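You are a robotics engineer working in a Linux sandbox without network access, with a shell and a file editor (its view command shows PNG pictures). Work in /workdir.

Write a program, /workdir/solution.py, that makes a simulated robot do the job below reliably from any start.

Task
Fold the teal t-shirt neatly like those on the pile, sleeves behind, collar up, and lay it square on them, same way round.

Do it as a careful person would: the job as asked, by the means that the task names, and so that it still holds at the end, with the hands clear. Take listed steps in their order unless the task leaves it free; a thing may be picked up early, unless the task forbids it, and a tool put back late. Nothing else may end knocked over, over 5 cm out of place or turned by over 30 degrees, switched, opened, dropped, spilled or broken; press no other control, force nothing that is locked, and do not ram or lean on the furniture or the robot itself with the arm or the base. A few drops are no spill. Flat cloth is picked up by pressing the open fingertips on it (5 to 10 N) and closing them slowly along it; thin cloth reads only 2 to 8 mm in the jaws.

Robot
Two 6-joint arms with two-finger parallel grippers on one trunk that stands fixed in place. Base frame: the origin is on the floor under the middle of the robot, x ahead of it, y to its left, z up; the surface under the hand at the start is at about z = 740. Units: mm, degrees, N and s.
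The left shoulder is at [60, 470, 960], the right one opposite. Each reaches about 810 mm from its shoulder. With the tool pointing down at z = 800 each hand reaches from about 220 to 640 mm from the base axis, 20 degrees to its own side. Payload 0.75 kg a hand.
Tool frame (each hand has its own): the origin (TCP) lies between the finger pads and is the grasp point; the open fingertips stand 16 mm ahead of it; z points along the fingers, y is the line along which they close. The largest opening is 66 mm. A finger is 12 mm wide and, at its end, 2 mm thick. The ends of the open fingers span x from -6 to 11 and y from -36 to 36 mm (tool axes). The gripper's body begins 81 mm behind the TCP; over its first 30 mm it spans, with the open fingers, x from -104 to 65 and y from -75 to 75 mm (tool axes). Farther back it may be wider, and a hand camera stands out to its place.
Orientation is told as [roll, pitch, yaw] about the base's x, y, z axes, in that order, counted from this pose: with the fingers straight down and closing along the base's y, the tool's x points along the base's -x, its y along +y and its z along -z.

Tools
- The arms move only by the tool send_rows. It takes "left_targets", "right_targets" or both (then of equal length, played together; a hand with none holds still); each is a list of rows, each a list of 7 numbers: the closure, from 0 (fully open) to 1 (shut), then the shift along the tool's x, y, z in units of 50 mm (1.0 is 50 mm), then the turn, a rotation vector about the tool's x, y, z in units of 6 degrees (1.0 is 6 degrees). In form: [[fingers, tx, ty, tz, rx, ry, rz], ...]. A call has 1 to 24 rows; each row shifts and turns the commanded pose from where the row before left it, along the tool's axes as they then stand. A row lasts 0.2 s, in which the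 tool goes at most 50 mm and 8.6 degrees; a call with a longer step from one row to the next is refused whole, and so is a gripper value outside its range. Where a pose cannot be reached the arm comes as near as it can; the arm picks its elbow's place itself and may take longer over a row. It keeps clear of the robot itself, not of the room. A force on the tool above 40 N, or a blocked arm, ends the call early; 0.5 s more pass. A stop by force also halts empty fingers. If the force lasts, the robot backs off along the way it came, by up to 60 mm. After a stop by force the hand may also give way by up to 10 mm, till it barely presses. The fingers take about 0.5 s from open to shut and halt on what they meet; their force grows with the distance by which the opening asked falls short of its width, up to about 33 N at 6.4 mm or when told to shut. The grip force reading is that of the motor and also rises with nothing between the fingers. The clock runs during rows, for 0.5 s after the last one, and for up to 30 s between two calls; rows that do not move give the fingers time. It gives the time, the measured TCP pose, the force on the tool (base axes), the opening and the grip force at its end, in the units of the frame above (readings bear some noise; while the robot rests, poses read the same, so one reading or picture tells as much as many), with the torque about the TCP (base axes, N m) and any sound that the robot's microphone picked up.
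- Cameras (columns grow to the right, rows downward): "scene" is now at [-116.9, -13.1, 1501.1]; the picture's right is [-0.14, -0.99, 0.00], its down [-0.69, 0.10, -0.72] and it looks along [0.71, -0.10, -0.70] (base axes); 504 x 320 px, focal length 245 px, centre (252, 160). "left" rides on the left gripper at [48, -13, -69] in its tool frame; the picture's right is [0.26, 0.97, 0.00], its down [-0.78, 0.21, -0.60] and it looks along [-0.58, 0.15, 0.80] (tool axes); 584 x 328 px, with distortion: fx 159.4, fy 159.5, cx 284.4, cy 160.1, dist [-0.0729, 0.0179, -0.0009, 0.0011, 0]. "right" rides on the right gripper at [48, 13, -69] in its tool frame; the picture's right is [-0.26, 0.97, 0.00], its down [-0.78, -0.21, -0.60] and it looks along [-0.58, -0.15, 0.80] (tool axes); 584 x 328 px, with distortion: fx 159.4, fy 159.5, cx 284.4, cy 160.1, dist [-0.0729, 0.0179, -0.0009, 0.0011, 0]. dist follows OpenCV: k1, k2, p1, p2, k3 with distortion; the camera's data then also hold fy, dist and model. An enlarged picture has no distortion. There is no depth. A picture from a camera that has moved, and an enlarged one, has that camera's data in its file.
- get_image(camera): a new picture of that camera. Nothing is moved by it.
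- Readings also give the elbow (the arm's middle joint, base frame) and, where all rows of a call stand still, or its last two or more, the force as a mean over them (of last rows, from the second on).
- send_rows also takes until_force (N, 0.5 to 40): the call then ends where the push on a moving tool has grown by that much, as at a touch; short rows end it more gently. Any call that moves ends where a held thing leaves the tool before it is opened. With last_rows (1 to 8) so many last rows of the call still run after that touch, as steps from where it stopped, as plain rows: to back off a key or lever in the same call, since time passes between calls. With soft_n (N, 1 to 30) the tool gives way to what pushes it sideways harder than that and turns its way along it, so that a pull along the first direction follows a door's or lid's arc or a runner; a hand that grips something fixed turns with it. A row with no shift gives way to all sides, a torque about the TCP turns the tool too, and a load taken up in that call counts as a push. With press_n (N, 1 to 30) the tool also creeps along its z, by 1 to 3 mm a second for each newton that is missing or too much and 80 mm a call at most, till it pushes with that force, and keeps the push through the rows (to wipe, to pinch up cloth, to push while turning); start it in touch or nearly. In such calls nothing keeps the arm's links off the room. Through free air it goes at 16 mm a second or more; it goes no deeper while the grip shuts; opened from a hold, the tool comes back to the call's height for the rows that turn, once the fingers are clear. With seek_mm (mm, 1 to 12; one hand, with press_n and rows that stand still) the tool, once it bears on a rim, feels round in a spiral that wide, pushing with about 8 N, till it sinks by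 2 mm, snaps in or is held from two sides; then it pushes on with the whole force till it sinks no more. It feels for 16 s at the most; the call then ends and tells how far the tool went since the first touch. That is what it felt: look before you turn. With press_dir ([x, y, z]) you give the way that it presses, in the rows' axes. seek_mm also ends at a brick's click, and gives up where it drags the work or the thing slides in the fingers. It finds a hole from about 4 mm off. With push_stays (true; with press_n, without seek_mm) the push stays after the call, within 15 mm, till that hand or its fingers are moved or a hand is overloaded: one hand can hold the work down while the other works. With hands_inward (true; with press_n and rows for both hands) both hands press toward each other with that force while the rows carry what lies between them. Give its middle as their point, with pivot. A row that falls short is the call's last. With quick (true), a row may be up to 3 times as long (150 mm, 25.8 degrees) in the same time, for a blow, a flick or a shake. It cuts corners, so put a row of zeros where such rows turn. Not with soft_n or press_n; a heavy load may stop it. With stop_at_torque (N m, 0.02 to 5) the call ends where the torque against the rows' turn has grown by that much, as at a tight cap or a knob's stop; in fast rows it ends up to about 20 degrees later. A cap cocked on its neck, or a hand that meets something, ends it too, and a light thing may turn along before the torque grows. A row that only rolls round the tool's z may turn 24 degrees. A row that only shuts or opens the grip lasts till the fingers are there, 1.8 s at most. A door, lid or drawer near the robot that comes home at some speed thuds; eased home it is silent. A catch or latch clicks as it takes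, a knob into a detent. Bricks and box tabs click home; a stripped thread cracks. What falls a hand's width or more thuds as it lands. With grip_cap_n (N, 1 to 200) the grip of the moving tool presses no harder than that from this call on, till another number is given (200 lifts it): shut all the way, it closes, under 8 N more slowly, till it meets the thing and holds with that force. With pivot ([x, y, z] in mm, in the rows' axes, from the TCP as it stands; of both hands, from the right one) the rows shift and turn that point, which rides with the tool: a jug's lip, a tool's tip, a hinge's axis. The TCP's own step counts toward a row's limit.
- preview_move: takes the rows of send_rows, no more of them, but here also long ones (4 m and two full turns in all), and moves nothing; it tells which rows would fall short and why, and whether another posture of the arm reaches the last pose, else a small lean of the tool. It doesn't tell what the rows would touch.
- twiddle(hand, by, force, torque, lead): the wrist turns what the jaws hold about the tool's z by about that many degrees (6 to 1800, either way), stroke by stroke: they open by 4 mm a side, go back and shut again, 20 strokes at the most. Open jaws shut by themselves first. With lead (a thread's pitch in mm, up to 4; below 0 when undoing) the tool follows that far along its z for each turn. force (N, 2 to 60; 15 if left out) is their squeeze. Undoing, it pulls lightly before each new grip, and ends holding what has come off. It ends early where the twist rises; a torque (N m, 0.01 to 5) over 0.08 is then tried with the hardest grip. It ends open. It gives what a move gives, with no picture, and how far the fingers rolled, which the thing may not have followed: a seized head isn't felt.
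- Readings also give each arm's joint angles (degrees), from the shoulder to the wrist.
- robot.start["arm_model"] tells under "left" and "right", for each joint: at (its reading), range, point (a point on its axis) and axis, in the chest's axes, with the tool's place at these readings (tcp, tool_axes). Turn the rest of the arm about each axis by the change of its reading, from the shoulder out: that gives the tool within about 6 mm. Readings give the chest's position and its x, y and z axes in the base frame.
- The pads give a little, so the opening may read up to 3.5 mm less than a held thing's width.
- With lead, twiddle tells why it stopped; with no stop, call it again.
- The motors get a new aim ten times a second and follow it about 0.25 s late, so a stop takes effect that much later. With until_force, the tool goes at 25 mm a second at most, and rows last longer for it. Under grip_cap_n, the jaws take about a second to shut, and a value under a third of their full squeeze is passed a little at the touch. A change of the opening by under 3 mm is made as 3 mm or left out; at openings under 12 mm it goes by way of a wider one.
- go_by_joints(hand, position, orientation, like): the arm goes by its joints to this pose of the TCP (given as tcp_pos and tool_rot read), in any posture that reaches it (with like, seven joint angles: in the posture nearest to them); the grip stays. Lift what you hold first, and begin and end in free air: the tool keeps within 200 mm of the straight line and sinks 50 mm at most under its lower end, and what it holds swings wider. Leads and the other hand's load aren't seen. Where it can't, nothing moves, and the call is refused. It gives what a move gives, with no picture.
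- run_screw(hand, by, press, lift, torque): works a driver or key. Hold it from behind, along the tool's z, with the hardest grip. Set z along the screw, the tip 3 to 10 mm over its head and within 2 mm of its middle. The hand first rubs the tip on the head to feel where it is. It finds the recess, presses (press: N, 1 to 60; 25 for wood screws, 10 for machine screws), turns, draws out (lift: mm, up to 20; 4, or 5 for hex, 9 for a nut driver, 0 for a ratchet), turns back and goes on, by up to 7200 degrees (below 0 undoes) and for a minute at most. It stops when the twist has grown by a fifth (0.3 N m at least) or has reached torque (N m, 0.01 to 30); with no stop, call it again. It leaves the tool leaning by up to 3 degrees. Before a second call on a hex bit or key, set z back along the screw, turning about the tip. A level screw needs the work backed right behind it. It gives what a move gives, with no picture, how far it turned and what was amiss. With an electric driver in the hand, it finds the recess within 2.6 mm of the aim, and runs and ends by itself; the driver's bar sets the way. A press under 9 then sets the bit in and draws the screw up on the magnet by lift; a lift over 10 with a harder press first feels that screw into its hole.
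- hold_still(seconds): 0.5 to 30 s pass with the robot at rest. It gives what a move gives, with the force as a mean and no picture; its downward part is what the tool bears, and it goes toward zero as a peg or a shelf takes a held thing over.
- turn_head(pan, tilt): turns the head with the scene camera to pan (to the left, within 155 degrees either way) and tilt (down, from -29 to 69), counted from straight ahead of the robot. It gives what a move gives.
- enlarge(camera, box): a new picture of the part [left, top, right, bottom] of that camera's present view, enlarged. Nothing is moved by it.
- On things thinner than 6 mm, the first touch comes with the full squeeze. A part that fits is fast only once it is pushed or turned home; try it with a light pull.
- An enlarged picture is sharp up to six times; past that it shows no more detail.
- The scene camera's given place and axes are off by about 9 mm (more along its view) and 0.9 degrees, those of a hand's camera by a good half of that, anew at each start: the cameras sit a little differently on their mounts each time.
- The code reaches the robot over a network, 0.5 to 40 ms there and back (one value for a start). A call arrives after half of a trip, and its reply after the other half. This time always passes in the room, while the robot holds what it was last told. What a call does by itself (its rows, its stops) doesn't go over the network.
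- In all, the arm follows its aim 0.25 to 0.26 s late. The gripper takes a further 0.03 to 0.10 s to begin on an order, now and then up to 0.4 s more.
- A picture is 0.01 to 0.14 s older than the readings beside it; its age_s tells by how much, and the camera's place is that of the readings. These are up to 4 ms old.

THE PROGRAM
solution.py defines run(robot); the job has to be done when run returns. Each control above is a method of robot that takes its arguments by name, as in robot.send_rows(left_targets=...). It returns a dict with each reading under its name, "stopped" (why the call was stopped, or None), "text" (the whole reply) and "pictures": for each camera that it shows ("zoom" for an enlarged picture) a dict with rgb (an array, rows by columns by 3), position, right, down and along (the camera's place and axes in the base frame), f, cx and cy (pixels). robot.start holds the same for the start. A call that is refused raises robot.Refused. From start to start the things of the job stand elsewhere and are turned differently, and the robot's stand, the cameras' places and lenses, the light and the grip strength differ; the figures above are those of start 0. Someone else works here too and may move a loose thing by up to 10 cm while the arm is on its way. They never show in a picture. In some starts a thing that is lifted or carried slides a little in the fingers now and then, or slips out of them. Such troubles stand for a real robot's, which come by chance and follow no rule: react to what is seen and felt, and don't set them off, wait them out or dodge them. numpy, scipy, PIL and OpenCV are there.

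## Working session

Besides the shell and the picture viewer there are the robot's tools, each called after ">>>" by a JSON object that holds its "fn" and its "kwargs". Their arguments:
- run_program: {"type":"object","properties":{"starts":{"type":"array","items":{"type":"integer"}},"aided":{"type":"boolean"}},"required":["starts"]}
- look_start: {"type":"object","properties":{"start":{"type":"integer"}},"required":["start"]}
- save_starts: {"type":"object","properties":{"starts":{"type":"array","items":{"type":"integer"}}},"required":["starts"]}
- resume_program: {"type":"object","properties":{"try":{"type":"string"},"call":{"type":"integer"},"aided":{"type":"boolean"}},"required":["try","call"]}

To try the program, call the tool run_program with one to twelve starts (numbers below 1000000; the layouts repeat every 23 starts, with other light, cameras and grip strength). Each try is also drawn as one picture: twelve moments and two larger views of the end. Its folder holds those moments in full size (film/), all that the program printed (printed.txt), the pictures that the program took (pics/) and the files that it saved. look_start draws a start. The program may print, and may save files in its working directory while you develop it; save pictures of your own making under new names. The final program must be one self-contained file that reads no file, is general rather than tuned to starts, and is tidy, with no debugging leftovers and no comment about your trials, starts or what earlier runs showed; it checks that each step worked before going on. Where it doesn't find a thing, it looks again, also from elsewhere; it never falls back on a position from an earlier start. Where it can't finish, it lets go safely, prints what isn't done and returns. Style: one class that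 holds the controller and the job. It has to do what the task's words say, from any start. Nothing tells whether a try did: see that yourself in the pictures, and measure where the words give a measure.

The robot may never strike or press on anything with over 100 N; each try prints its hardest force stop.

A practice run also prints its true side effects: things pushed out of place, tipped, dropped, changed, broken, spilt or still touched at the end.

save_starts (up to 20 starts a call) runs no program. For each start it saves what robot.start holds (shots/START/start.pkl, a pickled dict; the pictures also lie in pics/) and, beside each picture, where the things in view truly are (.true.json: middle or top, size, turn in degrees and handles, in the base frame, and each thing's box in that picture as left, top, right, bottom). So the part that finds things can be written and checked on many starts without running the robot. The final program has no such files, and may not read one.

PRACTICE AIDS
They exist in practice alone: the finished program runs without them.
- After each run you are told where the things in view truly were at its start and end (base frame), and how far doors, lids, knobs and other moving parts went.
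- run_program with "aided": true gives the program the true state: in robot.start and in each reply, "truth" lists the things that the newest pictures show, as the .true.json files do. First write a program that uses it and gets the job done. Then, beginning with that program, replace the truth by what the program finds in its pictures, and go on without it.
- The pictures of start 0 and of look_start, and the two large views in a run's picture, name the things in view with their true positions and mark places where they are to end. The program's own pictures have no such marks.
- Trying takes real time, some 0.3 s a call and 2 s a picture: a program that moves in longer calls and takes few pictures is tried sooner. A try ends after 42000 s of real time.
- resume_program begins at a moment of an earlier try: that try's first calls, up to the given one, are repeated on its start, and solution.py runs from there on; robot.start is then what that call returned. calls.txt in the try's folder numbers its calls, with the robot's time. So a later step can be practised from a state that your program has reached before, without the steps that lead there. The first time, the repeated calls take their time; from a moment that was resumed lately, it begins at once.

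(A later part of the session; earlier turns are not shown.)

```bash
cd /workdir && cat dev/src/c_see.py
```

```text
    # ---------------------------------------------------------------- seeing

    def camera(self, picture, mount=None):
        """The 3 x 4 matrix of a picture, corrected for how the camera sits on its mount."""
        mount = self.mount if mount is None else mount
        axes = np.array([picture[k] for k in ('right', 'down', 'along')], float)
        place = np.array(picture['position']) + mount[3:] @ axes
        axes = Rotation.from_rotvec(np.radians(mount[:3])).as_matrix() @ axes
        lens = np.array([[picture['f'], 0, picture['cx'] - .5], [0, picture['f'], picture['cy'] - .5], [0, 0, 1]])
        return lens @ np.c_[axes, -axes @ place]

    def pixels(self, picture, points, mount=None):
        matrix = self.camera(picture, mount)
        seen = np.asarray(points, float) @ matrix[:, :3].T + matrix[:, 3]
        return seen[..., :2] / seen[..., 2:]

    def turn_head(self, pan, tilt):
        if (pan, tilt) != self.head:
            self.head, self.reply = (pan, tilt), self.robot.turn_head(pan=pan, tilt=tilt)
        self.overview = self.robot.get_image(camera='scene')['pictures']['scene']

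    def photograph(self, low, high, z=TABLE):
        """An enlarged picture of the level rectangle between two corners."""
        spots = self.pixels(self.overview, [(x, y, z) for x in (low[0], high[0]) for y in (low[1], high[1])])
        size = self.overview['rgb'].shape[1::-1]
        box = [*np.clip(spots.min(0), 0, size), *np.clip(spots.max(0) + 1, 0, size)]
        reply = self.robot.enlarge(camera='scene', box=[int(v) for v in box])
        self.truth = reply.get('truth', [])  #DEV
        return reply['pictures']['zoom']

    def from_above(self, picture, z):
        """The picture laid onto the plane at height z, with the table's white as 1."""
        plane = np.array([[0, 1, MAP_ORIGIN[0]], [1, 0, MAP_ORIGIN[1]], [0, 0, z], [0, 0, 1]])
        view = cv2.warpPerspective(picture['rgb'], self.camera(picture) @ plane, MAP_SHAPE[::-1],
                                   flags=cv2.INTER_LINEAR | cv2.WARP_INVERSE_MAP)
        return (cv2.GaussianBlur(view, (0, 0), 1) / self.white).astype(np.float32)

    @staticmethod
    def disc(radius):
        return cv2.getStructuringElement(cv2.MORPH_ELLIPSE, (2 * radius + 1,) * 2)

    def blob(self, mask):
        """The largest patch of a mask, with its holes filled."""
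        mask = cv2.morphologyEx(mask.astype(np.uint8), cv2.MORPH_OPEN, self.disc(2))
        mask = cv2.morphologyEx(mask, cv2.MORPH_CLOSE, self.disc(3))
        outlines = cv2.findContours(mask, cv2.RETR_EXTERNAL, cv2.CHAIN_APPROX_NONE)[0]
        return cv2.drawContours(np.zeros_like(mask), sorted(outlines, key=cv2.contourArea)[-1:], -1, 1, -1) > 0

    @staticmethod
    def points(mask):
        return np.argwhere(mask) + MAP_ORIGIN

    @staticmethod
    def holds(mask, points):
        """Whether the mask is set at each of the points."""
        index = np.clip(np.round(np.asarray(points) - MAP_ORIGIN).astype(int), 0, np.subtract(MAP_SHAPE, 1))
        return mask[index[..., 0], index[..., 1]]

    @staticmethod
    def teal(view):
        red, green, blue = np.moveaxis(view, -1, 0)
        return (red < .8 * green) & (blue > .92 * green) & (blue < 1.4 * green + .02) & (green > .025)

    @staticmethod
    def colourfulness(view):
        return 1 - view.min(-1) / (view.max(-1) + 1e-3)

    def survey_table(self):
        """Takes the table's colour and outline; returns where it is bare."""
        self.white = np.ones(3)
        view = self.from_above(self.overview, TABLE)
        self.white = np.median(view[160:620, 170:1070].reshape(-1, 3), 0)
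        view = cv2.GaussianBlur(view / self.white, (0, 0), 3)
        bare = (self.colourfulness(view) < .1) & (view[..., 1] > .55)
        bare[:int(NEAREST - MAP_ORIGIN[0]) - 10] = False
        bare = cv2.morphologyEx(bare.astype(np.uint8), cv2.MORPH_OPEN, self.disc(15)) > 0
        left, top, width, height = cv2.boundingRect(self.blob(bare).astype(np.uint8))
        self.near = max(NEAREST, top + MAP_ORIGIN[0] + 8)
        self.table = np.zeros(MAP_SHAPE, bool)
        self.table[top * (self.near > NEAREST + 15):top + height - 1, left + 1:left + width - 1] = True
        self.log('table', top + MAP_ORIGIN[0], top + height + MAP_ORIGIN[0], left + MAP_ORIGIN[1], left + width + MAP_ORIGIN[1], self.white)  #DEV
        return bare & self.table

    def sight_fingertip(self, hand):
        """Where the near corner of the shut fingertips is and where a picture shows it, if it does."""
        place, axes = self.measured(hand)
        corner = place + 11 * axes[:, 0]
        picture = self.photograph(corner[:2] - 70, corner[:2] + 70, corner[2])
        expected, beside, ahead = self.pixels(picture, [corner, corner + axes[:, 1], corner + axes[:, 2]])
        scale = np.linalg.norm(beside - expected)
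        image = cv2.GaussianBlur(picture['rgb'], (0, 0), 1) / self.white
        dark = (image[..., 1] < .68 * np.percentile(image[..., 1], 75)) & (self.colourfulness(image) < .25)
        finger = np.argwhere(self.blob(dark))[:, ::-1]
        finger = finger[np.linalg.norm(finger - expected, axis=1) < 64 * scale]
        if len(finger) < 200:
            return None
        lead = finger @ (ahead - expected) / np.linalg.norm(ahead - expected)
        seen = finger[lead > lead.max() - 3].mean(0)
        return (picture, corner, seen, scale) if np.linalg.norm(seen - expected) < 48 * scale else None

    def calibrate(self):
        """Finds how the head camera sits on its mount from the sight of the fingertips over bare table."""
        self.turn_head(*HEAD_POSES[0])
        room = cv2.distanceTransform(self.survey_table().astype(np.uint8), cv2.DIST_L2, 5)
        eye, z = np.array(self.overview['position']), TABLE + 95
        spots = {h: [] for h in HANDS}
        for h, wish in itertools.product(HANDS, ((520, 400), (540, 260), (500, 110))):
            grid = np.array([(x, SIDE[h] * y) for x in range(460, 600, 20) for y in range(110, 500, 20)], float)
            backdrop = eye[:2] + (grid - eye[:2]) * (eye[2] - TABLE) / (eye[2] - z)
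            cost = (np.linalg.norm(grid * [1, SIDE[h]] - wish, axis=1) + 20 * np.maximum(0, 50 - self.holds(room, backdrop))
                    + 3 * np.maximum(0, np.linalg.norm(grid - SHOULDER[h][:2], axis=1) - 580))
            spots[h].append([*grid[np.argmin(cost)], z])
        sights = []
        for pair in zip(*spots.values()):
            self.move({h: self.pose(h, spot, self.tool(self.azimuth(spot - eye), 3)) for h, spot in zip(HANDS, pair)}, opening=0)
            sights += filter(None, map(self.sight_fingertip, HANDS))

        def misfit(mount):
            errors = [(self.pixels(picture, place, mount) - seen) / scale / 3 for picture, place, seen, scale in sights]
            return np.concatenate([*errors, mount[:3] / .7, mount[3:] / 6])

        self.mount = least_squares(misfit, np.zeros(6), loss='soft_l1').x
        self.log('mount', self.mount, 'res', misfit(self.mount)[:-6] * 3)  #DEV
        self.park()

    def search(self, name, colours, z):
        """A close view from above of the thing with these colours, and its mask. The head tries several angles."""
        for head in HEAD_POSES:
            self.turn_head(*head)
            points = self.points(self.blob(colours(self.from_above(self.overview, z)) & self.table))
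            if len(points) > 8000:
                picture = self.photograph(points.min(0) - 35, points.max(0) + 35, z)
                self.picture = picture  #DEV
                view = self.from_above(picture, z)
                mask = self.blob(colours(view) & self.table)
                if mask.sum() > 8000:
                    return view, mask
        raise RuntimeError(f'{name} is not to be seen')

    def rectangle(self, points):
        """Middle, azimuth of the longer side, and (length, width) of the rectangle around points."""
        middle, size, azimuth = cv2.minAreaRect(points.astype(np.float32))
        return np.array(middle), azimuth + 90 * (size[1] > size[0]), np.array(sorted(size)[::-1])
```

```bash
cd /workdir && cat dev/src/d_pile.py
```

```text
    # ---------------------------------------------------------------- the pile

    def find_pile(self):
        """Looks where the pile lies. A view in which it is partly hidden doesn't count."""
        view, pile = self.search('the pile', lambda view: (self.colourfulness(view) > .35) & ~self.teal(view) & (view.max(-1) > .2),
                                 TABLE + PILE_HEIGHT - 9)
        tint = view / (view.sum(-1, keepdims=True) + 1e-3)
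        alike = np.linalg.norm(tint - np.median(tint[pile], 0), axis=-1) < .12
        top = self.blob(alike & pile)
        middle, azimuth, size = self.rectangle(self.points(top))
        printed = self.points(top & ~alike)
        if len(printed) and (printed.mean(0) - middle) @ self.way(azimuth) > 0:
            azimuth = self.wrap(azimuth + 180)
        if self.pile is None or np.abs(size + 9 - PILE_SIZE).max() < 16:
            self.pile = middle + 5 * self.way(azimuth), azimuth
        self.log('pile', self.pile[0], self.pile[1], size, self.true('red'), self.true('blue'))  #DEV

    def on_pile(self, places):
        """Places as lengths along and across the pile, from its middle."""
        return (places - self.pile[0]) @ self.frame(self.pile[1]).T

    def ground(self, place):
        """The place with the height of what the shirt lies on there."""
        return np.append(place, TABLE + PILE_HEIGHT * np.all(np.abs(self.on_pile(place)) < PILE_SIZE / 2 + 15))

    def lane(self, half=145.):
        """The y at which a shirt that is held twice this wide stays clear of the pile."""
        return max(60., self.pile[0][1] + np.abs(self.frame(self.pile[1])[:, 1]) @ PILE_SIZE / 2 + 32 + max(half, 145))

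    def can_push(self, contacts, headings, shirt):
        """Whether the right hand has reach and room at each place, and at the one behind it where it would come down."""
        places = np.array([contacts, contacts - STAND_OFF * self.way(headings).T])
        reach = np.linalg.norm(places - SHOULDER['right'][:2], axis=-1)
        room = places[..., 0] - 50 * np.cos(np.radians(headings)).clip(0) > NEAREST + 10
        free = shirt is None or self.beyond(shirt, places.reshape(-1, 2)).reshape(2, -1) > 45
        return room & free & (reach < 640) & (reach > 190) & self.holds(self.table, places)

    def arcs(self, middle, azimuth):
        """The arcs along which a pile that lies so can be pushed from one of its sides, step by step."""
        for quarter, drift, bend in itertools.product(range(4), np.linspace(-.15, .15, 7), np.linspace(-.24, .24, 25)):
            depth, half = PILE_SIZE[::-1] / 2 if quarter % 2 else PILE_SIZE / 2
            turning, drifting = -PILE_GYRATION ** 2 * np.radians(bend), -depth * drift
            if abs(turning + drifting) > half - 45:
                continue
            turns = azimuth + bend * np.arange(10., 280., 5.)
            headings = turns + 90 * quarter
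            ahead, left = self.way(headings).T, self.way(headings + 90).T
            middles = middle + np.cumsum(ahead + drift * left, 0) * 5 + 5 * (ahead[0] + drift * left[0])
            contacts = middles - (depth + 7) * ahead + np.clip(turning + drifting, 60 - half, half - 60) * left
            opposite = middles + (depth + 7) * ahead + np.clip(turning - drifting, 60 - half, half - 60) * left
            yield SimpleNamespace(middles=middles, turns=turns, contacts=contacts, headings=headings,
                                  reversible=self.can_push(opposite, headings + 180, None).all(0),
                                  effort=20 * abs(drift) + 20 * abs(bend) + 6 * (quarter == 2))

    def plan_push(self, cost, shirt, homeward):
        """The push that lowers the cost most: its contacts, its headings, and the pile after it.

        Unless it is homeward, the push must be one that can be undone.
        """
        best = (self.displacement if homeward else cost)(self.pile[0][None], np.array([self.pile[1]]))[0] - 4, None
        for arc in self.arcs(*self.pile):
            pushing, starting = self.can_push(arc.contacts, arc.headings, shirt)
            allowed = np.logical_and.accumulate(pushing) & starting[0] & (homeward | arc.reversible)
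            costs = np.where(allowed, cost(arc.middles, arc.turns) + arc.effort, np.inf)
            last = int(np.argmin(costs))
            if costs[last] < best[0]:
                best = costs[last], (arc.contacts[:last + 1], arc.headings[:last + 1], (arc.middles[last], arc.turns[last]))
        return best[1]

    def push(self, contacts, headings):
        """Slides the right hand's spread fingertips lightly along the table against the pile's side.

        Both tips have to stay on the table, or they push the upper shirts off the lowest; it stops if they won't.
        """
        hand, halfway = 'right', len(contacts) // 2
        backward = abs(self.wrap(headings[halfway] - self.azimuth(contacts[halfway] - SHOULDER[hand][:2]))) > 90

        def level_jaws(place, heading):
            leans = np.arange(26 if backward else 20, -40, -1)
            axes = self.tilt(heading, leans[:, None]) @ self.tool(heading + 180 * backward)
            return place, axes[np.argmin(100 * (self.strain(hand, place, axes[..., 2]) + 2).clip(0) - leans)]

        self.touch_down({hand: level_jaws(np.append(contacts[0] - STAND_OFF * self.way(headings[0]), TABLE), headings[0])}, JAWS, 2)
        floor = self.measured(hand)[0][2]
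        stops = list(zip(contacts + 5 * self.way(headings).T, headings))[::-4][::-1]
        for stage in [stops[:1]] + [stops[first:first + 2] for first in range(1, len(stops), 2)] + [stops[-1:]]:
            if self.measured(hand)[0][2] > floor + 7:
                self.move(self.shifted([hand], [0, 0, -3]), rows=5, press_n=2, press_dir=(-self.aim[hand][1][2]).tolist())
                self.say('repress')  #DEV
            level = self.aim[hand][0][2] = self.measured(hand)[0][2]
            if level > floor + 7:
                break
            lag = np.clip(self.aim[hand][0] - self.measured(hand)[0], -15, 15)
            self.move(*[{hand: level_jaws([*place, min(level, floor + 3)] + lag, heading)} for place, heading in stage],
                      step=10.5, press_n=1, press_dir=(-self.aim[hand][1][2]).tolist())
            self.say('pushing')  #DEV
        self.say('pushed')  #DEV
        self.move({hand: self.pose(hand, self.aim[hand][0] + [*(-35 * self.way(stage[0][1])), 15], self.aim[hand][1])})
        self.park([hand])

    def move_pile(self, cost, enough, find, shirt, homeward):
        """Pushes the pile, keeping off the shirt, until it lies well enough; returns the number of pushes."""
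        for pushes in range(6):
            plan = None if enough(*self.pile) else self.plan_push(cost, shirt, homeward)
            if plan is None:
                return pushes
            self.home = self.home or self.pile
            contacts, headings, self.pile = plan
            self.log('push', contacts[0], contacts[-1], headings[0], headings[-1], *self.pile)  #DEV
            self.peek('before')  #DEV
            self.push(contacts, headings)
            self.peek('after')  #DEV
            find()
        return 6

    def out_of_reach(self, middles, azimuths):
        """By how much a pile lies too far off for folding a shirt onto it with both hands."""
        def at(along, across):
            return middles + along * self.way(azimuths).T + across * self.way(azimuths + 90).T

        return np.max([np.linalg.norm(at(-90, -113) - SHOULDER['left'][:2], axis=-1) - 790,
                       np.linalg.norm(at(72, 78) - SHOULDER['right'][:2], axis=-1) - 705,
                       self.near - at(-90, 78)[..., 0], 3 * (np.abs(self.wrap(azimuths + 25)) - 35)], 0)

    def displacement(self, middles, azimuths):
        middle, azimuth = self.home or self.pile
        return np.hypot(np.linalg.norm(middles - middle, axis=-1), TURN_WEIGHT * self.wrap(azimuths - azimuth))

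    def pile_at_home(self):
        return self.home is None or self.displacement(*self.pile) < 42

    def fetch_pile(self, shirt):
        """Pushes the pile up beside the shirt, where both hands reach all of it. True if it was pushed.

        The first push also turns its collar ahead if it can; later ones are kept short, for the sake of the way back.
        """
        rim = np.array([(along, across) for along in (-1, -.5, 0, .5, 1) for across in (-1, 1)]) * PILE_SIZE / 2

        def cost(middles, azimuths):
            rims = middles + rim[:, :1, None] * self.way(azimuths).T + rim[:, 1:, None] * self.way(azimuths + 90).T
            room = self.beyond(shirt, rims.reshape(-1, 2)).reshape(len(rim), -1).min(0)
            askew = np.maximum(0, -12 - self.wrap(azimuths)) * self.pile_at_home()
            return (np.maximum(0, self.out_of_reach(middles, azimuths) + 20) + 2 * np.maximum(0, 20 - room)
                    + .5 * askew + .1 * self.displacement(middles, azimuths))

        self.find_pile()
        pushes = self.move_pile(cost, lambda *pile: self.out_of_reach(*pile) < 4, self.find_pile, shirt, homeward=False)
        if self.out_of_reach(*self.pile) > 25:
            raise RuntimeError('the pile cannot be brought within reach of both hands')
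        return pushes > 0

    def return_pile(self, find, shirt=None):
        """Pushes the pile back to where it lay, if need be by way of a place that is one push from there. True if it was pushed."""
        if self.home is None:
            return False
        stopovers = KDTree(np.vstack([np.c_[arc.middles, TURN_WEIGHT * arc.turns][arc.reversible] for arc in self.arcs(*self.home)]))

        def cost(middles, azimuths):
            off = self.displacement(middles, azimuths)
            return np.minimum(off, 25 + .1 * off + stopovers.query(np.c_[middles, TURN_WEIGHT * azimuths])[0])

        return self.move_pile(cost, lambda *pile: self.displacement(*pile) < 28, find, shirt, homeward=True) > 0
```

```bash
cd /workdir && cat dev/src/e_shirt.py dev/src/f_hold.py
```

```text
    # ---------------------------------------------------------------- seeing the shirt

    def look(self, z=TABLE + 4):
        """The shirt from above: its points, the distance from its outline, and the points of its print."""
        view, mask = self.search('the teal t-shirt', self.teal, z)
        points = self.points(mask)
        inside = cv2.distanceTransform(mask.astype(np.uint8), cv2.DIST_L2, 5)
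        outside = cv2.distanceTransform((~mask).astype(np.uint8), cv2.DIST_L2, 5)
        printed = (view[..., 0] > 1.9 * np.median(view[..., 0][mask])) & (view[..., 0] > .75 * view[..., 1]) & (inside > 6)
        shirt = SimpleNamespace(view=view, mask=mask, points=points, distance=outside - inside, print_mask=printed,
                                printed=self.points(printed), front_up=printed.sum() > 2500)
        self.shots += 1; import pickle; pickle.dump((self.picture, self.mount, self.white, self.true('teal'), z), open(f'look{self.shots:02d}.pkl', 'wb'))  #DEV
        self.log('look', self.shots, 'area', len(points), 'print', len(shirt.printed), self.true('teal'))  #DEV
        return shirt

    @staticmethod
    def beyond(shirt, places):
        """How far outside the shirt's outline each place is; negative inside."""
        return map_coordinates(shirt.distance, (np.atleast_2d(places) - MAP_ORIGIN).T, order=1, mode='nearest')

    def edge(self, shirt, start, azimuth):
        """Where a line from a place on the shirt leaves it."""
        line = start + np.arange(500)[:, None] * self.way(azimuth)
        return line[np.argmax(self.beyond(shirt, line) > 0)]

    def fit(self, shirt, end):
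        """Lays the outline of a smooth shirt, whose lower edge lies about at end, over the seen one."""
        across = np.linspace(-135, 135, 11)
        top = np.c_[np.interp(np.abs(.9 * across), *SHOULDER_LINE), .9 * across]

        def gaps(pose):
            sides = [(along, side) for side in (BODY, -BODY) for along in np.arange(end + 15, max(end + 30, -75), 30)]
            marks = np.vstack([top, np.c_[np.full(11, pose[3]), across], sides])
            found = self.beyond(shirt, pose[:2] + marks @ self.frame(pose[2]))
            if end > HEM:       # the hem may show beyond the shoulders
                found[:11] -= found[:11].clip(top[:, 0] - COLLAR, 0)
            return found

        def misfit(pose):
            astray = (shirt.printed.mean(0) - pose[:2]) / 1.5 if len(shirt.printed) > 300 else np.zeros(2)
            return np.r_[gaps(pose), astray, (pose[3] - end) / 10]

        guesses = [[*(shirt.points.mean(0) - (COLLAR + end) / 2 * self.way(azimuth)), azimuth, end] for azimuth in range(-180, 180, 30)]
        best = min((least_squares(misfit, guess, loss='soft_l1', f_scale=6, x_scale=[1, 1, .3, 1], max_nfev=25) for guess in guesses),
                   key=lambda result: result.cost).x
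        errors = np.abs(gaps(best))
        self.log('fit', best, 'mean', errors.mean(), *[np.round(v).astype(int).tolist() for v in np.split(gaps(best), [11, 22])])  #DEV
        return SimpleNamespace(origin=best[:2], azimuth=self.wrap(best[2]), end=best[3], worst=errors.max(), mean=errors.mean())

    def tips(self, shirt):
        """The corners and flaps that stick out of the shirt: rows of x, y and how far they do."""
        radius = min(55, -.75 * shirt.distance.min())
        proud = (cv2.distanceTransform((shirt.distance > -radius).astype(np.uint8), cv2.DIST_L2, 5) - radius) * shirt.mask
        count, labels = cv2.connectedComponents((proud > 4).astype(np.uint8))
        patches = [labels == label for label in range(1, count)]
        return np.array([[*np.average(self.points(patch), 0, proud[patch] ** 2), proud[patch].max()] for patch in patches]).reshape(-1, 3)

    def depth(self):
        """How far from an edge to pinch; it varies after a miss."""
        return 17 + self.misses % 3 * 5

    def inset(self, shirt, place, hand):
        """The nearest place deep enough inside the outline to pinch, within the hand's reach if that is close."""
        deep = self.points(shirt.distance <= max(-self.depth(), shirt.distance.min() + 3))
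        deep = deep[deep[:, 0] >= min(self.near + 6, deep[:, 0].max())]
        far = np.linalg.norm(deep - SHOULDER[hand][:2], axis=1) > 698
        return deep[np.argmin(np.linalg.norm(deep - place, axis=1) + 35 * far)]

    def packet(self):
        """The shirt on the pile, with the middle and azimuth of the rectangle around it."""
        packet = self.look(PACKET_LEVEL)
        packet.middle, azimuth, _ = self.rectangle(packet.points)
        packet.azimuth = self.pile[1] + self.wrap(azimuth - self.pile[1], 90)
        self.log('packet', packet.middle, packet.azimuth, self.true('red'), self.true('blue'))  #DEV
        return packet

    def side(self, points, azimuth):
        """How far the bulk of one side of a rectangle of points lies from the origin, and how far its outermost point."""
        outward, sideways = self.frame(azimuth) @ points.T
        return np.median([outward[np.abs(sideways - step) < 5].max(initial=0) for step in range(-70, 71, 10)]), outward.max()

    def placed(self, packet):
        """The packet's points along and across the pile. What shows beyond the near side is the lowest layer."""
        placed = self.on_pile(packet.points)
        placed[:, 0] += np.clip(-min(PILE_SIZE[0] / 2, self.side(placed, 180)[0]) - placed[:, 0], 0, PARALLAX)
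        return placed

    def overhang(self, packet):
        """How far the packet's edges lie from the pile's. Rows: near and right, far and left."""
        placed = self.placed(packet)
        return np.array([placed.min(0) + PILE_SIZE / 2, placed.max(0) - PILE_SIZE / 2])

    def slant(self, packet):
        """The angle by which the packet's right edge is turned from the pile's."""
        along, across = self.on_pile(packet.points).T
        near, far = (across[np.abs(along - at) < 10].min(initial=0) for at in (-65, 65))
        return self.azimuth([130, far - near])

    def shoulder(self, packet):
        """How much farther the packet's right shoulder reaches than its left."""
        along, across = self.on_pile(packet.points).T
        return along[across < -20].max(initial=0) - along[across > 20].max(initial=0)

    def wrinkles(self, packet, left=np.inf):
        """How unevenly the plain cloth is shaded, up to a line that far left of the pile's middle."""
        shade = np.log(cv2.GaussianBlur(packet.view[..., 2], (0, 0), 2) + 1e-3)
        plain = (packet.distance < -16) & (cv2.dilate(packet.print_mask.astype(np.uint8), self.disc(14)) == 0)
        uneven = np.abs(shade - cv2.GaussianBlur(shade, (0, 0), 6))[plain][self.on_pile(self.points(plain))[:, 1] < left]
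        return uneven.sum() / max(1, len(uneven))

    def faults(self, packet):
        """What is wrong with the shirt as it lies on the pile."""
        turned = self.frame(packet.azimuth - self.pile[1]).T
        points, printed = self.placed(packet) @ turned, self.on_pile(packet.printed) @ turned
        size, middle = np.ptp(points, axis=0), (points.min(0) + points.max(0)) / 2
        sticking_out = max(np.ptp(self.side(points - middle, turn)) for turn in (90, 180, 270))
        checks = {'its size is not that of the pile': np.abs(size - PILE_SIZE).max() > 23,
                  'its edges are off those of the pile': np.abs(self.overhang(packet)).max() > 22,
                  'it is not square': len(points) < .82 * size.prod() or abs(packet.azimuth - self.pile[1]) > 9,
                  'a part sticks out': sticking_out > 15,
                  'it is wrinkled': self.wrinkles(packet) > .032,
                  'its front is not in the middle on top': len(printed) < 2800 or np.abs(printed.mean(0) - middle + [25, 0]).max() > 21}
        self.log('faults', size, 'edges', self.overhang(packet), 'fill', 100 * len(points) / size.prod(), 'out', sticking_out, 'wr', self.wrinkles(packet) * 1000, 'print', len(printed), printed.sum(0) / max(1, len(printed)) - middle, [k for k, v in checks.items() if v])  #DEV
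        return [fault for fault, found in checks.items() if found]

    # ---------------------------------------------------------------- holding cloth

    def stances(self, hand, place, ridge=0., weight=0.):
        """The tool axes with which a hand can pinch at a place, each with a cost for leaning and missing the ridge."""
        outward = self.azimuth(place - SHOULDER[hand])
        found = []
        for off, lean in itertools.product(np.arange(-90, 90, 7.5), range(0, 43, 3)):
            axes = self.tool(outward + self.wrap(ridge + off - outward, 180), lean)
            if self.strain(hand, place - [0, 0, 8], axes[:, 2]) <= -2:
                found.append((lean ** 2 / 30 + weight * abs(off), axes))
        return found

    def stand(self, places, ridge, weight):
        """The best poses for pinching at places, hand: (x, y, z), that keep the grippers apart; or None."""
        choices = itertools.product(*(self.stances(h, place, ridge, weight) for h, place in places.items()))
        for choice in sorted(choices, key=lambda choice: sum(cost for cost, _ in choice)):
            poses = {h: (place, axes) for (h, place), (_, axes) in zip(places.items(), choice)}
            if len(poses) == 1 or self.gap(poses) > 22:
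                return poses
        return None

    def holding(self):
        return [h for h in HANDS if self.opening[h] == 0 and self.reply[h + '_grip_width'] > 1.1]

    def pinch(self, poses, force=6, opening=46, draw=9):
        """Presses the open fingertips on the cloth and shuts them. False, with the hands parked, if they miss it.

        A leaning hand tends to skid as it shuts, so it is drawn back a little.
        """
        self.log('pinch', *[np.r_[p[:2], self.azimuth(a[:, 1]) - 90, np.degrees(np.arccos(min(1, -a[2, 2])))] for p, a in poses.values()])  #DEV
        self.touch_down(poses, opening, force)
        if opening > 46:
            self.move(self.shifted(poses, [0, 0, 0]), rows=7, opening=14, gently=True, press_n=force)
        shut = {h: (self.aim[h][0] + [*(-draw * axes[:2, 2]), -1], self.aim[h][1]) for h, (_, axes) in poses.items()}
        for _ in range(3):
            if self.move(shut, opening=0, press_n=force):
                break
        self.say('pinched')  #DEV
        self.move(self.shifted(poses, [0, 0, 4]), rows=3)
        self.say('eased')  #DEV
        self.yaw = {h: self.azimuth(axes[:, 1]) - 90 - self.bar()[3] for h, (_, axes) in poses.items()}
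        if len(self.holding()) == len(poses):
            return True
        self.misses += 1
        self.release()
        return False

    def release(self):
        for _ in range(3):
            if self.move(self.shifted(HANDS, [0, 0, 2]), rows=3, opening=28):
                break
        self.move({h: self.pose(h, place - 50 * axes[:, 2] + [0, 0, 25], axes) for h, (place, axes) in self.aim.items()})
        self.park()
        self.ends = []

    def bar(self):
        """The line between the hands: x, y, z of its middle, its azimuth and half its length."""
        left, right = (self.aim[h][0] for h in HANDS)
        return np.array([*(left + right) / 2, self.azimuth(left - right), np.linalg.norm((left - right)[:2]) / 2])

    def carry(self, *stops, step=46., steady=None, **options):
        """Takes the bar through stops, each a dict of what changes. True if both hands still hold.

        A stop's rise is how much higher the right hand is than the left.
        """
        sag = {h: np.clip(self.aim[h][0][2] - self.measured(h)[0][2], 0, 30) for h in HANDS}
        now, legs = np.append(self.bar() - [0, 0, np.mean(list(sag.values())), 0, 0], stops[0].get('rise', 0)), []
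        for stop in stops:
            change = np.array([stop.get(name, value) for name, value in zip(('x', 'y', 'z', 'azimuth', 'half', 'rise'), now)]) - now
            change[3] = self.wrap(change[3])
            way = np.linalg.norm(change[:3]) + abs(np.radians(change[3])) * now[4] + abs(change[4])
            count = int(np.ceil(max(way / step, abs(change[3]) / 7, 1)))
            for x, y, z, azimuth, half, rise in now + np.outer(np.arange(1, count + 1) / count, change):
                places = {h: [x, y, z + sag[h]] + SIDE[h] * np.append(half * self.way(azimuth), -rise / 2) for h in HANDS}
                legs.append(self.steady_poses(places, azimuth, *steady) if steady else self.upright_poses(places, azimuth))
            now = now + change
        done = self.move(*legs, step=49.5, **options)
        self.say('carried')  #DEV
        return done and len(self.holding()) == 2

    def upright_poses(self, places, azimuth):
        """Poses for both hands that lean apart only as far as the grippers need."""
        for lean in range(0, 46, 3):
            poses = {h: self.pose(h, places[h], self.tilt(azimuth, -SIDE[h] * lean) @ self.tool(azimuth + self.yaw[h])) for h in HANDS}
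            if self.gap(poses) > 26:
                break
        return poses

    def steady_poses(self, places, azimuth, along, across):
        """Poses for both hands that keep near one lean, along and across the bar, so that the held edge isn't twisted."""
        pitch, roll = (v.reshape(-1, 1) for v in np.meshgrid(np.arange(-70, 71, 4), np.arange(-68, 69, 4)))

        def ranked(hand, cost):
            axes = self.tilt(azimuth + 90, roll) @ self.tilt(azimuth, pitch) @ self.tool(azimuth + self.yaw[hand])
            lowest = places[hand][2] + (axes[:, 2] @ GRIPPER.T).min(1)
            cost = cost[:, 0] + 500 * self.strain(hand, places[hand], axes[..., 2]).clip(0) + 200 * (TABLE + 70 - lowest).clip(0)
            return axes[np.argsort(cost)]

        left = ranked('left', (pitch - along) ** 2 + .15 * (roll - across) ** 2)[0]
        for right in ranked('right', .3 * pitch ** 2 + .5 * (roll - across) ** 2)[:900]:
            poses = {'left': (places['left'], left), 'right': (places['right'], right)}
            if self.gap(poses) > 24:
                break
        return poses

    def stretch(self, least, most):
        """Draws the hands apart until the cloth is taut. Below least it is pulled harder, as far as the grip bears it."""
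        for attempt in range(4):
            before, azimuth = dict(self.aim), self.bar()[3]
            self.carry({'half': most}, step=15, until_force=7 + 2.5 * attempt)
            outward = np.append(self.way(azimuth), 0)
            gains = [(self.aim[h][0] - before[h][0]) @ outward for h in HANDS]
            self.aim = {h: (before[h][0] + gain * outward, self.aim[h][1]) for h, gain in zip(HANDS, gains)}
            self.log('taut', self.bar()[4])  #DEV
            if min(self.reply[h + '_gripper_force'] for h in HANDS) < 10:
                least = min(least, BODY)
            if len(self.holding()) < 2 or self.bar()[4] > least or attempt > 1 and gains[0] - gains[1] < 12:
                break
        return len(self.holding()) == 2

    def set_down(self):
        """Lays down whatever is still held, drawing it out along the table, and lets go."""
        holding = self.holding()
        if len(holding) == 2:
            self.carry({'z': TABLE + 400}, {'x': 280, 'y': self.lane(), 'azimuth': 90}, {'x': 520, 'z': TABLE + 14})
        elif holding:
            hand, other = holding[0], HANDS[holding[0] == 'left']
            place, axes = self.aim[hand][0], self.tool(self.azimuth(self.aim[hand][1][:, 1]) - 90)
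            self.move(self.shifted([other], [0, 90 * SIDE[other], 60]), opening=28)
            self.park([other])
            path = np.vstack([np.linspace(place, [*place[:2], TABLE + 480], 7)[1:],
                              np.linspace([*place[:2], TABLE + 480], [320, 170, TABLE + 480], 7)[1:],
                              np.linspace([320, 170, TABLE + 440], [520, self.lane() - 60, TABLE + 30], 12)])
            self.move(*[{hand: self.pose(hand, place, axes)} for place in path])
        self.release()

    def let_go(self, laid):
        """Lets go where the hands are if the shirt was laid, else sets it down first."""
        if laid:
            self.release()
        else:
            self.set_down()
        return laid
```

```bash
cd /workdir && cat dev/src/g_job.py; cat dev/plan3.py; cat dev/tipdet.py; cat dev/final.py dev/build.sh
```

```text
    # ---------------------------------------------------------------- shaking the shirt out

    def last_held(self, place):
        return any(np.linalg.norm(place - end) < 90 for end in self.ends)

    def pairs(self, shirt, flat):
        """Places for both hands to hang the shirt by, the most promising first, each pair with its kind.

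        Hung by its hem or by its sleeves a shirt falls smooth. Where neither shows, one end of the last
        hold is paired with a tip that then hung free, which leads from corner to corner.
        """
        def either_way(*places, kind='tips'):
            return [(dict(zip(hands, places)), kind) for hands in (HANDS, HANDS[::-1])]

        def outermost(direction):
            return shirt.points[np.argmax(shirt.points @ direction)]

        ahead, left = self.frame(flat.azimuth)
        if flat.mean < 9 and flat.end < HEM + 18:
            hem = [flat.origin + flat.end * ahead + SIDE[h] * BODY * (left if shirt.front_up else -left) for h in HANDS]
            yield dict(zip(HANDS, hem)), 'hem'
            yield dict(zip(HANDS[::-1], hem)), 'crossed hem'
        hem = [outermost([-1, SIDE[h]]) for h in HANDS]
        straight = np.abs(self.beyond(shirt, np.linspace(*hem, 12)) + 18).max() < 36
        if straight and abs(np.linalg.norm(hem[0] - hem[1]) - 2 * BODY) < 40 + 40 * shirt.front_up and len(shirt.points) > 68000:
            yield dict(zip(HANDS, hem)), 'hem'
        spread = flat.mean < 9 and flat.end < HEM + 90 or flat.mean < 16 and abs(flat.azimuth) < 25
        if spread and self.kinds[-6:].count('sleeves') < 3:
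            yield from either_way(outermost(.3 * ahead + left), outermost(.3 * ahead - left), kind='sleeves')
        tips = self.tips(shirt)
        if self.ends:
            normal = self.way(self.azimuth(self.ends[1] - self.ends[0]) + 90)
            free = tips[np.argsort(-np.abs((tips[:, :2] - self.ends[0]) @ normal) - 3 * tips[:, 2])][:2, :2]
            for end, tip in [*itertools.product(self.ends, free), *itertools.product(self.ends, [np.mean(self.ends, 0) - [150, 0]])]:
                if not self.last_held(tip):
                    yield from either_way(tip, end)
        tips = tips[tips[:, 2] > 8]
        if len(tips) < 2:
            tips = np.array([[*outermost(self.way(azimuth)), 0] for azimuth in range(0, 360, 15)])
        if len(shirt.points) < 50000:
            yield {h: tips[np.argmax(SIDE[h] * tips[:, 1] - .35 * tips[:, 0] + 2 * tips[:, 2].clip(0, 25)), :2] for h in HANDS}, 'tips'
        apart = np.linalg.norm(tips[:, None, :2] - tips[:, :2], axis=-1) + tips[:, 2] + tips[:, 2:]
        yield from either_way(*tips[list(np.unravel_index(np.argmax(apart), apart.shape)), :2])

    def grasp(self, shirt, pair, kind):
        """Poses for pinching the shirt just inside a pair of places, or None."""
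        places = {h: self.ground(self.inset(shirt, place, h)) for h, place in pair.items()}
        across = places['left'] - places['right']
        if across[1] < -60 or np.linalg.norm(across) < 120:
            return None
        return self.stand(places, self.azimuth(across) - 90 * ('hem' in kind), .4)

    def pull(self, shirt, pair):
        """Pulls the one of two places that is worse to get at toward where its hand reaches well."""
        places = dict(zip(HANDS, sorted(pair.values(), key=lambda place: -place[1])))
        needy = max(HANDS, key=lambda h: np.linalg.norm(places[h] - SHOULDER[h][:2]))
        goal = np.array([400, self.lane() + (160 if needy == 'left' else -90)])
        for place in np.linspace(places[needy], goal, 12):
            hand = min(HANDS, key=lambda h: np.linalg.norm(place - SHOULDER[h][:2]))
            place = self.ground(self.inset(shirt, place, hand))
            poses = self.stand({hand: place}, 0, 0)
            if poses:
                by = goal - place[:2]
                by *= min(1, 130 / np.linalg.norm(by))
                if self.pinch(poses):
                    self.move(*[{hand: self.pose(hand, place + [*share * by, height], poses[hand][1])}
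                                for share, height in ((.2, 30), (.5, 35), (.8, 30), (1, 14))], step=30)
                    self.release()
                return

    def hang(self, poses, kind):
        """Pinches the shirt, hangs it up and stretches it. False, with the hands parked, if that fails."""
        if not self.pinch(poses):
            return False
        raised = {'x': 380, 'y': self.lane(), 'z': TABLE + 440, 'azimuth': 90, 'half': self.bar()[4] + 4}
        if self.carry({'x': 400, 'z': TABLE + 220}, raised) and self.stretch(*((130, 149) if 'hem' in kind else (210, 260))):
            return True
        return self.let_go(False)

    def lay_out(self, away):
        """Draws the hanging shirt out over the table, away from the robot or toward it. True if that went well."""
        half = self.bar()[4] - 3
        drop = float(np.interp(half, [160, 215], [395, 285]))
        y = self.lane(half)
        if away:
            first, last = 200, min(300 + drop, 60 + np.sqrt(705 ** 2 - (y - half + 470) ** 2))
        else:
            first, last = min(700, 60 + np.sqrt(750 ** 2 - (y - half + 470) ** 2)), self.near + 32
        ahead = np.sign(last - first)
        return (self.carry({'x': first, 'y': y, 'z': TABLE + drop + 35, 'half': half})
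                and self.carry({'z': TABLE + drop + 5}, {'x': last - 35 * ahead, 'z': TABLE + 30}, {'x': last, 'z': TABLE + 10, 'half': half - 6}))

    def change_hands(self):
        """Sets the held hem down crosswise and hangs the shirt up again with each hand at the other's corner."""
        y = max(-40, self.lane() - 135)
        laid = self.carry({'x': 400, 'y': y + 60, 'z': TABLE + 410, 'azimuth': 0, 'half': self.bar()[4] - 3},
                          {'y': 190, 'z': TABLE + 180 - y}, {'y': y + 30, 'z': TABLE + 30}, {'y': y, 'z': TABLE + 10})
        pair = {h: self.aim[other][0][:2] for h, other in zip(HANDS, HANDS[::-1])}
        poses = self.let_go(laid) and self.grasp(self.look(), pair, 'hem')
        return poses and self.hang(poses, 'hem')

    def shake_out(self, shirt, flat):
        """Takes the shirt a step nearer to lying smooth, front up and collar far, never by the same hold twice running."""
        for pair, kind in self.pairs(shirt, flat):
            new = kind == 'crossed hem' or not all(map(self.last_held, pair.values()))
            if poses := new and self.grasp(shirt, pair, kind):
                break
        else:
            self.pull(shirt, pair)
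            return
        self.log('shake', kind, pair, len(self.ends))  #DEV
        if self.hang(poses, kind) and (kind != 'crossed hem' or self.change_hands()):
            laid = self.lay_out(away='hem' not in kind)
            ends = [self.aim[h][0][:2] for h in pair]
            if self.let_go(laid):
                self.ends = ends
                self.kinds.append(kind)

    def take_off(self):
        """Lifts the shirt off the pile by its chest, where it lies thick, and sets it down on the table."""
        place = self.inset(self.look(PACKET_LEVEL - 8), self.pile[0] + 45 * self.way(self.pile[1]), 'right')
        poses = self.stand({'right': self.ground(place) + [0, 0, 15]}, self.pile[1], .2)
        if poses and self.pinch(poses, 4):
            self.set_down()

    # ---------------------------------------------------------------- folding

    def crease_grasp(self, shirt, flat):
        """Poses at both ends of the cross crease; None unless the shirt lies smooth, front up and collar far."""
        if not (shirt.front_up and abs(flat.azimuth) < 20 and flat.mean < 5.5 and flat.worst < 22 and flat.end < HEM + 18):
            return None
        ahead, left = self.frame(flat.azimuth)
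        below = flat.origin + (CREASE - 30) * ahead         # clear of the sleeves
        places = {h: self.edge(shirt, below, flat.azimuth + 90 * SIDE[h]) + 30 * ahead - (self.depth() + 1) * SIDE[h] * left for h in HANDS}
        return self.stand({h: np.append(place, TABLE) for h, place in places.items()}, flat.azimuth + 90, 1)

    def fold_across(self, poses):
        """Hangs the shirt from its middle and lays it down with the hem half under and the collar to the right."""
        def short(way, height):
            return dict(zip('xy', [max(405, self.near + 155), 193] - way * self.way(80)), z=TABLE + height, azimuth=-10)

        if self.pinch(poses):
            self.let_go(self.carry({'z': TABLE + 120}, {'x': 420, 'y': 50, 'z': TABLE + 290, 'azimuth': 70})
                        and self.stretch(138, 160)
                        and self.carry({**short(305, 275), 'half': self.bar()[4] - 3})
                        and self.carry(short(305, 215), short(215, 172), short(45, 40), short(0, 12), step=35))

    def side_grasp(self, shirt, halved):
        """Poses at both ends of the left fold line; None unless the shirt lies neatly halved with its collar to the right."""
        if not (shirt.front_up and abs(halved.azimuth + 98) < 22 and halved.mean < 4.5 and halved.worst < 22 and abs(halved.end - HALVED) < 20):
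            return None
        ahead, left = self.frame(halved.azimuth)
        line = halved.origin + FOLD * left
        places = {'left': self.edge(shirt, line, halved.azimuth + 180) + (self.depth() - 1) * ahead,
                  'right': line + (COLLAR - 26 - self.depth()) * ahead}
        return self.stand({h: np.append(place, TABLE) for h, place in places.items()}, halved.azimuth, 1.5)

    def sweep(self, stops, trim, step):
        """Carries the shirt across the pile through stops, which are drawn in where an arm doesn't reach them.

        The trim gives half the bar's length, its twist from the pile, its shift along and across the pile,
        and its rise while the shirt hangs.
        """
        def at(along, across):
            return self.pile[0] + (trim.shift + np.stack(np.broadcast_arrays(along, across), -1)) @ self.frame(self.pile[1])

        def too_far(hand, reach):
            along, across = -SIDE[hand] * trim.half * self.way(trim.twist)
            return np.sum(np.linalg.norm(at(along, line + across) - SHOULDER[hand][:2], axis=1) > reach)

        line = np.arange(-113., 251.)
        ends = min(line[0] + too_far('left', 793), -80), -60, 120, max(line[-1] - too_far('right', 743), 180)
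        return self.carry(*[dict(zip('xy', at(0, np.interp(across, (line[0], -60, 120, line[-1]), ends))),
                                 z=TABLE + PILE_HEIGHT + height, azimuth=self.pile[1] + 180 + trim.twist,
                                 half=trim.half, rise=np.interp(height, (30, 135), (0, trim.rise)))
                            for across, height in stops], step=step, steady=(-22, 35))

    def fold_onto_pile(self, poses, halved):
        """Hangs the halved shirt from its left fold line and lays it on the pile with both sides under. True if it did.

        It is looked at before the hands let go, and lifted and laid anew if it lies badly.
        """
        left, right = (poses[h][0][:2] for h in HANDS)
        along = ((left + right) / 2 - halved.origin) @ self.way(halved.azimuth) - (COLLAR + halved.end) / 2 + 13
        trim = SimpleNamespace(half=np.linalg.norm(left - right) / 2 + 10, twist=0, shift=np.array([along, -4]), rise=0)
        if not self.pinch(poses, 8, 62):
            return False
        held = self.carry({'x': 420, 'z': TABLE + 150}, {'x': 420, 'y': 100, 'z': TABLE + 375, 'azimuth': 90})
        self.aim = {h: (np.append(self.measured(h)[0][:2], place[2]), axes) for h, (place, axes) in self.aim.items()}
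        held = held and self.carry({'half': trim.half}, step=15)
        self.log('hanging', np.linalg.norm(left - right) / 2, self.true('teal'))  #DEV
        self.find_pile()
        for approach, tolerance in (((), .85), (LIFT, .95), (LIFT, 1.05), (LIFT, np.inf)):
            self.log('test', 'lay', trim.shift, trim.rise, trim.twist)  #DEV
            held = held and self.sweep([*approach, (250, 295)], trim, 46) and all(self.sweep(stops, trim, 30) for stops in LAY)
            if not held:
                break
            packet = self.packet()
            overhang, slant = self.overhang(packet) + np.diag([0, SPREAD]), self.slant(packet)
            flap, shoulder = np.ptp(self.side(self.placed(packet), 180)), self.shoulder(packet)
            self.log('inhold', overhang, 'flap', flap, shoulder, self.wrinkles(packet, 25) * 1000, 'slant', slant)  #DEV
            if max(np.abs(overhang).max() / 20, np.ptp(overhang[:, 0]) / 22, abs(slant) / 7, flap / 13.5, shoulder / 24,
                   self.wrinkles(packet, 25) / .036) < tolerance:
                break
            off = np.clip(overhang.mean(0) - [6, 0], -20, 20)
            trim.shift -= [.35, .75] * off
            trim.rise = np.clip(trim.rise - .8 * off[0] + .25 * flap, -20, 26)
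            trim.twist = np.clip(trim.twist - .6 * slant, -3, 6)
        return self.let_go(held)

    def fold(self):
        """Works the shirt from however it lies until it is laid on the pile, looking before each step."""
        for _ in range(STEPS):
            shirt = self.look()
            if self.beyond(shirt, self.pile[0]) < 50:
                self.take_off()
                continue
            halved, flat = self.fit(shirt, HALVED), self.fit(shirt, HEM)
            if poses := self.side_grasp(shirt, halved):
                if not self.fetch_pile(shirt) and self.fold_onto_pile(poses, halved):
                    return
            elif poses := self.crease_grasp(shirt, flat):
                self.fold_across(poses)
            else:
                self.find_pile()
                if not self.return_pile(self.find_pile, shirt):
                    self.shake_out(shirt, flat)
        raise RuntimeError('the t-shirt could not be folded')

    # ---------------------------------------------------------------- the job

    def finish(self):
        """Checks the laid shirt and pushes the pile back with it. Returns what is wrong with the shirt."""
        packet = self.packet()
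        faults = self.faults(packet)
        offset, turn = self.frame(packet.azimuth) @ (self.pile[0] - packet.middle), self.pile[1] - packet.azimuth

        def follow_pile():
            seen = self.packet()
            self.pile = seen.middle + offset @ self.frame(seen.azimuth), seen.azimuth + turn

        self.return_pile(follow_pile)
        return faults

    def job(self):
        """Folds the shirt, again if it comes out badly. Returns what is left wrong."""
        self.park()
        self.calibrate()
        self.find_pile()
        for _ in range(ATTEMPTS):
            self.fold()
            faults = self.finish()
            if not faults:
                break
        return [f'the t-shirt is on the pile, but {fault}' for fault in faults]

    def run(self):
        try:
            undone = self.job()
        except (RuntimeError, ValueError, self.robot.Refused) as trouble:
            undone = [str(trouble)]
            with suppress(RuntimeError, ValueError, self.robot.Refused):
                self.set_down()
                if self.home:
                    self.return_pile(self.find_pile, self.look())
        if not self.pile_at_home():
            undone.append('the pile is not back in its place')
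        for what in undone:
            print('Not done:', what)
import sys;sys.path.insert(0,'/workdir/dev')
import re,ast,glob,os,pickle,time,numpy as np
sys.path.insert(0,'/workdir'); import solution as S
from multiprocessing import Pool
C={}
for run in ('039','041','043','044'):
    for d in glob.glob(f'/workdir/runs/{run}_start*'):
        s=int(d.split('start')[1])
        for l in open(d+'/log.txt'):
            m=re.search(r'\] table (\S+) (\S+) (\S+) (\S+)',l)
            if m: tb=[float(v) for v in m.groups()]
            m=re.search(r'\] pile (\[.*?\]) (\S+)',l)
            if m: pile=(np.array(ast.literal_eval(m[1])),float(m[2]))
            if '] look' in l: fn=f"{d}/look{int(l.split()[3]):02d}.pkl"
            if '] push ' in l: C[s%23]=(fn,pile,tb); break
r=lambda p:f'({p[0][0]:.0f},{p[0][1]:.0f},{p[1]:.0f})'
def one(k):
    fn,home,tb=C[k]; pic,mount,white,T,z=pickle.load(open(fn,'rb')); f=S.ShirtFolder.__new__(S.ShirtFolder); f.mount=mount; f.white=white
    f.near=max(S.NEAREST,tb[0]+8); f.table=np.zeros(S.MAP_SHAPE,bool); f.table[:int(tb[1]-141),int(tb[2]+621):int(tb[3]+619)]=True
    v=f.from_above(pic,z); m=f.blob(f.teal(v)); f.search=lambda *a:(v,m); f.picture=None; f.shots=k; f.truth=[]; f.log=lambda *a:None; f.peek=lambda *a:None; os.chdir('/tmp'); shirt=f.look()
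    rng=np.random.default_rng(k); out=[]; ex=''
    for n in range(int(sys.argv[1])):
        f.pile=home; f.home=None; hs=[]
        def push(c,h):
            g=min(1,.3+len(c)/30); f.pile=f.pile[0]+rng.normal(0,[7,11*g])@f.frame(h[-1]),f.pile[1]+rng.normal(0,5*g)+(10*g if 130<h[0]<180 else 0); f.pile=f.pile[0]+(130<h[0]<180)*np.array([12,10])@f.frame(h[-1]),f.pile[1]; hs.append(f'h{h[0]:.0f}/{5*len(c)}{r(f.pile)}')
        f.push=push; f.find_pile=lambda:None
        try: f.fetch_pile(shirt)
        except RuntimeError: hs.append('FAIL')
        a=len(hs); az=f.pile[1]; hs.append('|'); t=time.time(); f.return_pile(lambda:None); d=f.displacement(*f.pile)
        out.append(f'{a}+{len(hs)-a-1}:{d:.0f}')
        if d>42 or len(hs)>5 or 'FAIL' in hs: ex+='\n      '+' '.join(hs)
    return f'L{k:2d} {r(home)} az {az:.0f} '+' '.join(out)+f' t{time.time()-t:.1f}'+ex
if __name__=='__main__':
    for o in Pool().map(one,[int(v) for v in sys.argv[2].split(',')] if len(sys.argv)>2 else sorted(C)): print(o)
import sys;sys.path.insert(0,'/workdir')
import solution as S, cv2, glob, json, re, ast, numpy as np
f=S.ShirtFolder.__new__(S.ShirtFolder); f.mount=np.zeros(6)
def ground(pic,px,z):
    M=f.camera(pic); H=np.c_[M[:,0],M[:,1],M[:,2]*z+M[:,3]]; q=np.linalg.solve(H,[*px,1]); return q[:2]/q[2]
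def geo(pic):
    c=np.append(ground(pic,(252,153),830),830); axes=f.tool(f.azimuth(c-pic['position']),3)
    e,b,a=f.pixels(pic,[c,c+axes[:,1],c+axes[:,2]]); return e,np.linalg.norm(b-e),(a-e)/np.linalg.norm(a-e)
def old(pic,white):
    e,scale,u=geo(pic); image=cv2.GaussianBlur(pic['rgb'],(0,0),1)/white
    dark=(image[...,1]<.68*np.percentile(image[...,1],75))&(f.colourfulness(image)<.25)
    finger=np.argwhere(f.blob(dark))[:,::-1]; finger=finger[np.linalg.norm(finger-e,axis=1)<64*scale]
    if len(finger)<200: return None
    lead=finger@u; return finger[lead>lead.max()-3].mean(0)
def new(pic,white):
    e,scale,u=geo(pic); image=cv2.GaussianBlur(pic['rgb'],(0,0),1)/white
    image/=np.percentile(image[...,1],75)
    near=cv2.circle(np.zeros(image.shape[:2],np.uint8),np.round(e).astype(int),int(60*scale),1,-1)>0
    hand=f.blob(near&(image[...,1]<.58)&(np.ptp(image,axis=-1)<CH))
    tip=np.argwhere(hand)[:,::-1]
    if len(tip)<200: return None,hand,0
    lead=tip@u; seen=tip[lead>lead.max()-3].mean(0)
    return (seen if np.linalg.norm(seen-e)<48*scale else None),hand,len(tip)/scale**2
CH=float(sys.argv[1]); ims=[]; n=0; A=[]; D=[]
for run in ('039','041','043','044','045','046'):
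    for d in sorted(glob.glob(f'/workdir/runs/{run}_start*')):
        l=open(d+'/log.txt').readline(); white=np.array(ast.literal_eval(l[l.rindex('['):]))
        for k,fn in enumerate(sorted(glob.glob(d+'/pics/*zoom.png'))[:6]):
            pic=json.load(open(fn[:-3]+'json')); pic['rgb']=cv2.imread(fn)[...,::-1].copy()
            o=old(pic,white); w,hand,area=new(pic,white); n+=1; A.append(area)
            if o is None or w is None or np.linalg.norm(o-w)>3:
                im=cv2.convertScaleAbs(pic['rgb'][...,::-1].copy(),alpha=200/white[1]); cv2.drawContours(im,cv2.findContours(hand.astype(np.uint8),0,1)[0],-1,(0,255,255),1)
                if o is not None: cv2.circle(im,o.astype(int),7,(255,0,255),2)
                if w is not None: cv2.circle(im,w.astype(int),9,(0,255,0),2)
                cv2.putText(im,f'{d.split("start")[1]}/{k} {area:.0f}',(5,310),0,1,(255,255,255),2); ims.append(cv2.resize(im,(272,173)))
            else: D.append(w-o)
print(n,len(ims),np.percentile(A,[0,1,5,50,95,99,100]).round(),np.mean(D,0))
ims=ims[:49]; ims+=[ims[0]*0]*(-len(ims)%7); cv2.imwrite('/workdir/pics/a.png',np.vstack([np.hstack(ims[i:i+7]) for i in range(0,len(ims),7)]))
import glob,re
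s=''.join(open(f).read() for f in sorted(glob.glob('/workdir/dev/src/[a-r]_*.py')))
s=''.join(l for l in s.splitlines(True) if not l.rstrip().endswith('#DEV'))
s=re.sub(r'\n{3,}(?= )','\n\n',s)
open('/workdir/solution.py','w').write(s); print(s.count('\n'),'lines')
cd /workdir; cat dev/src/[a-r]_*.py > solution.py; python3 -m py_compile solution.py && wc -l solution.py
```

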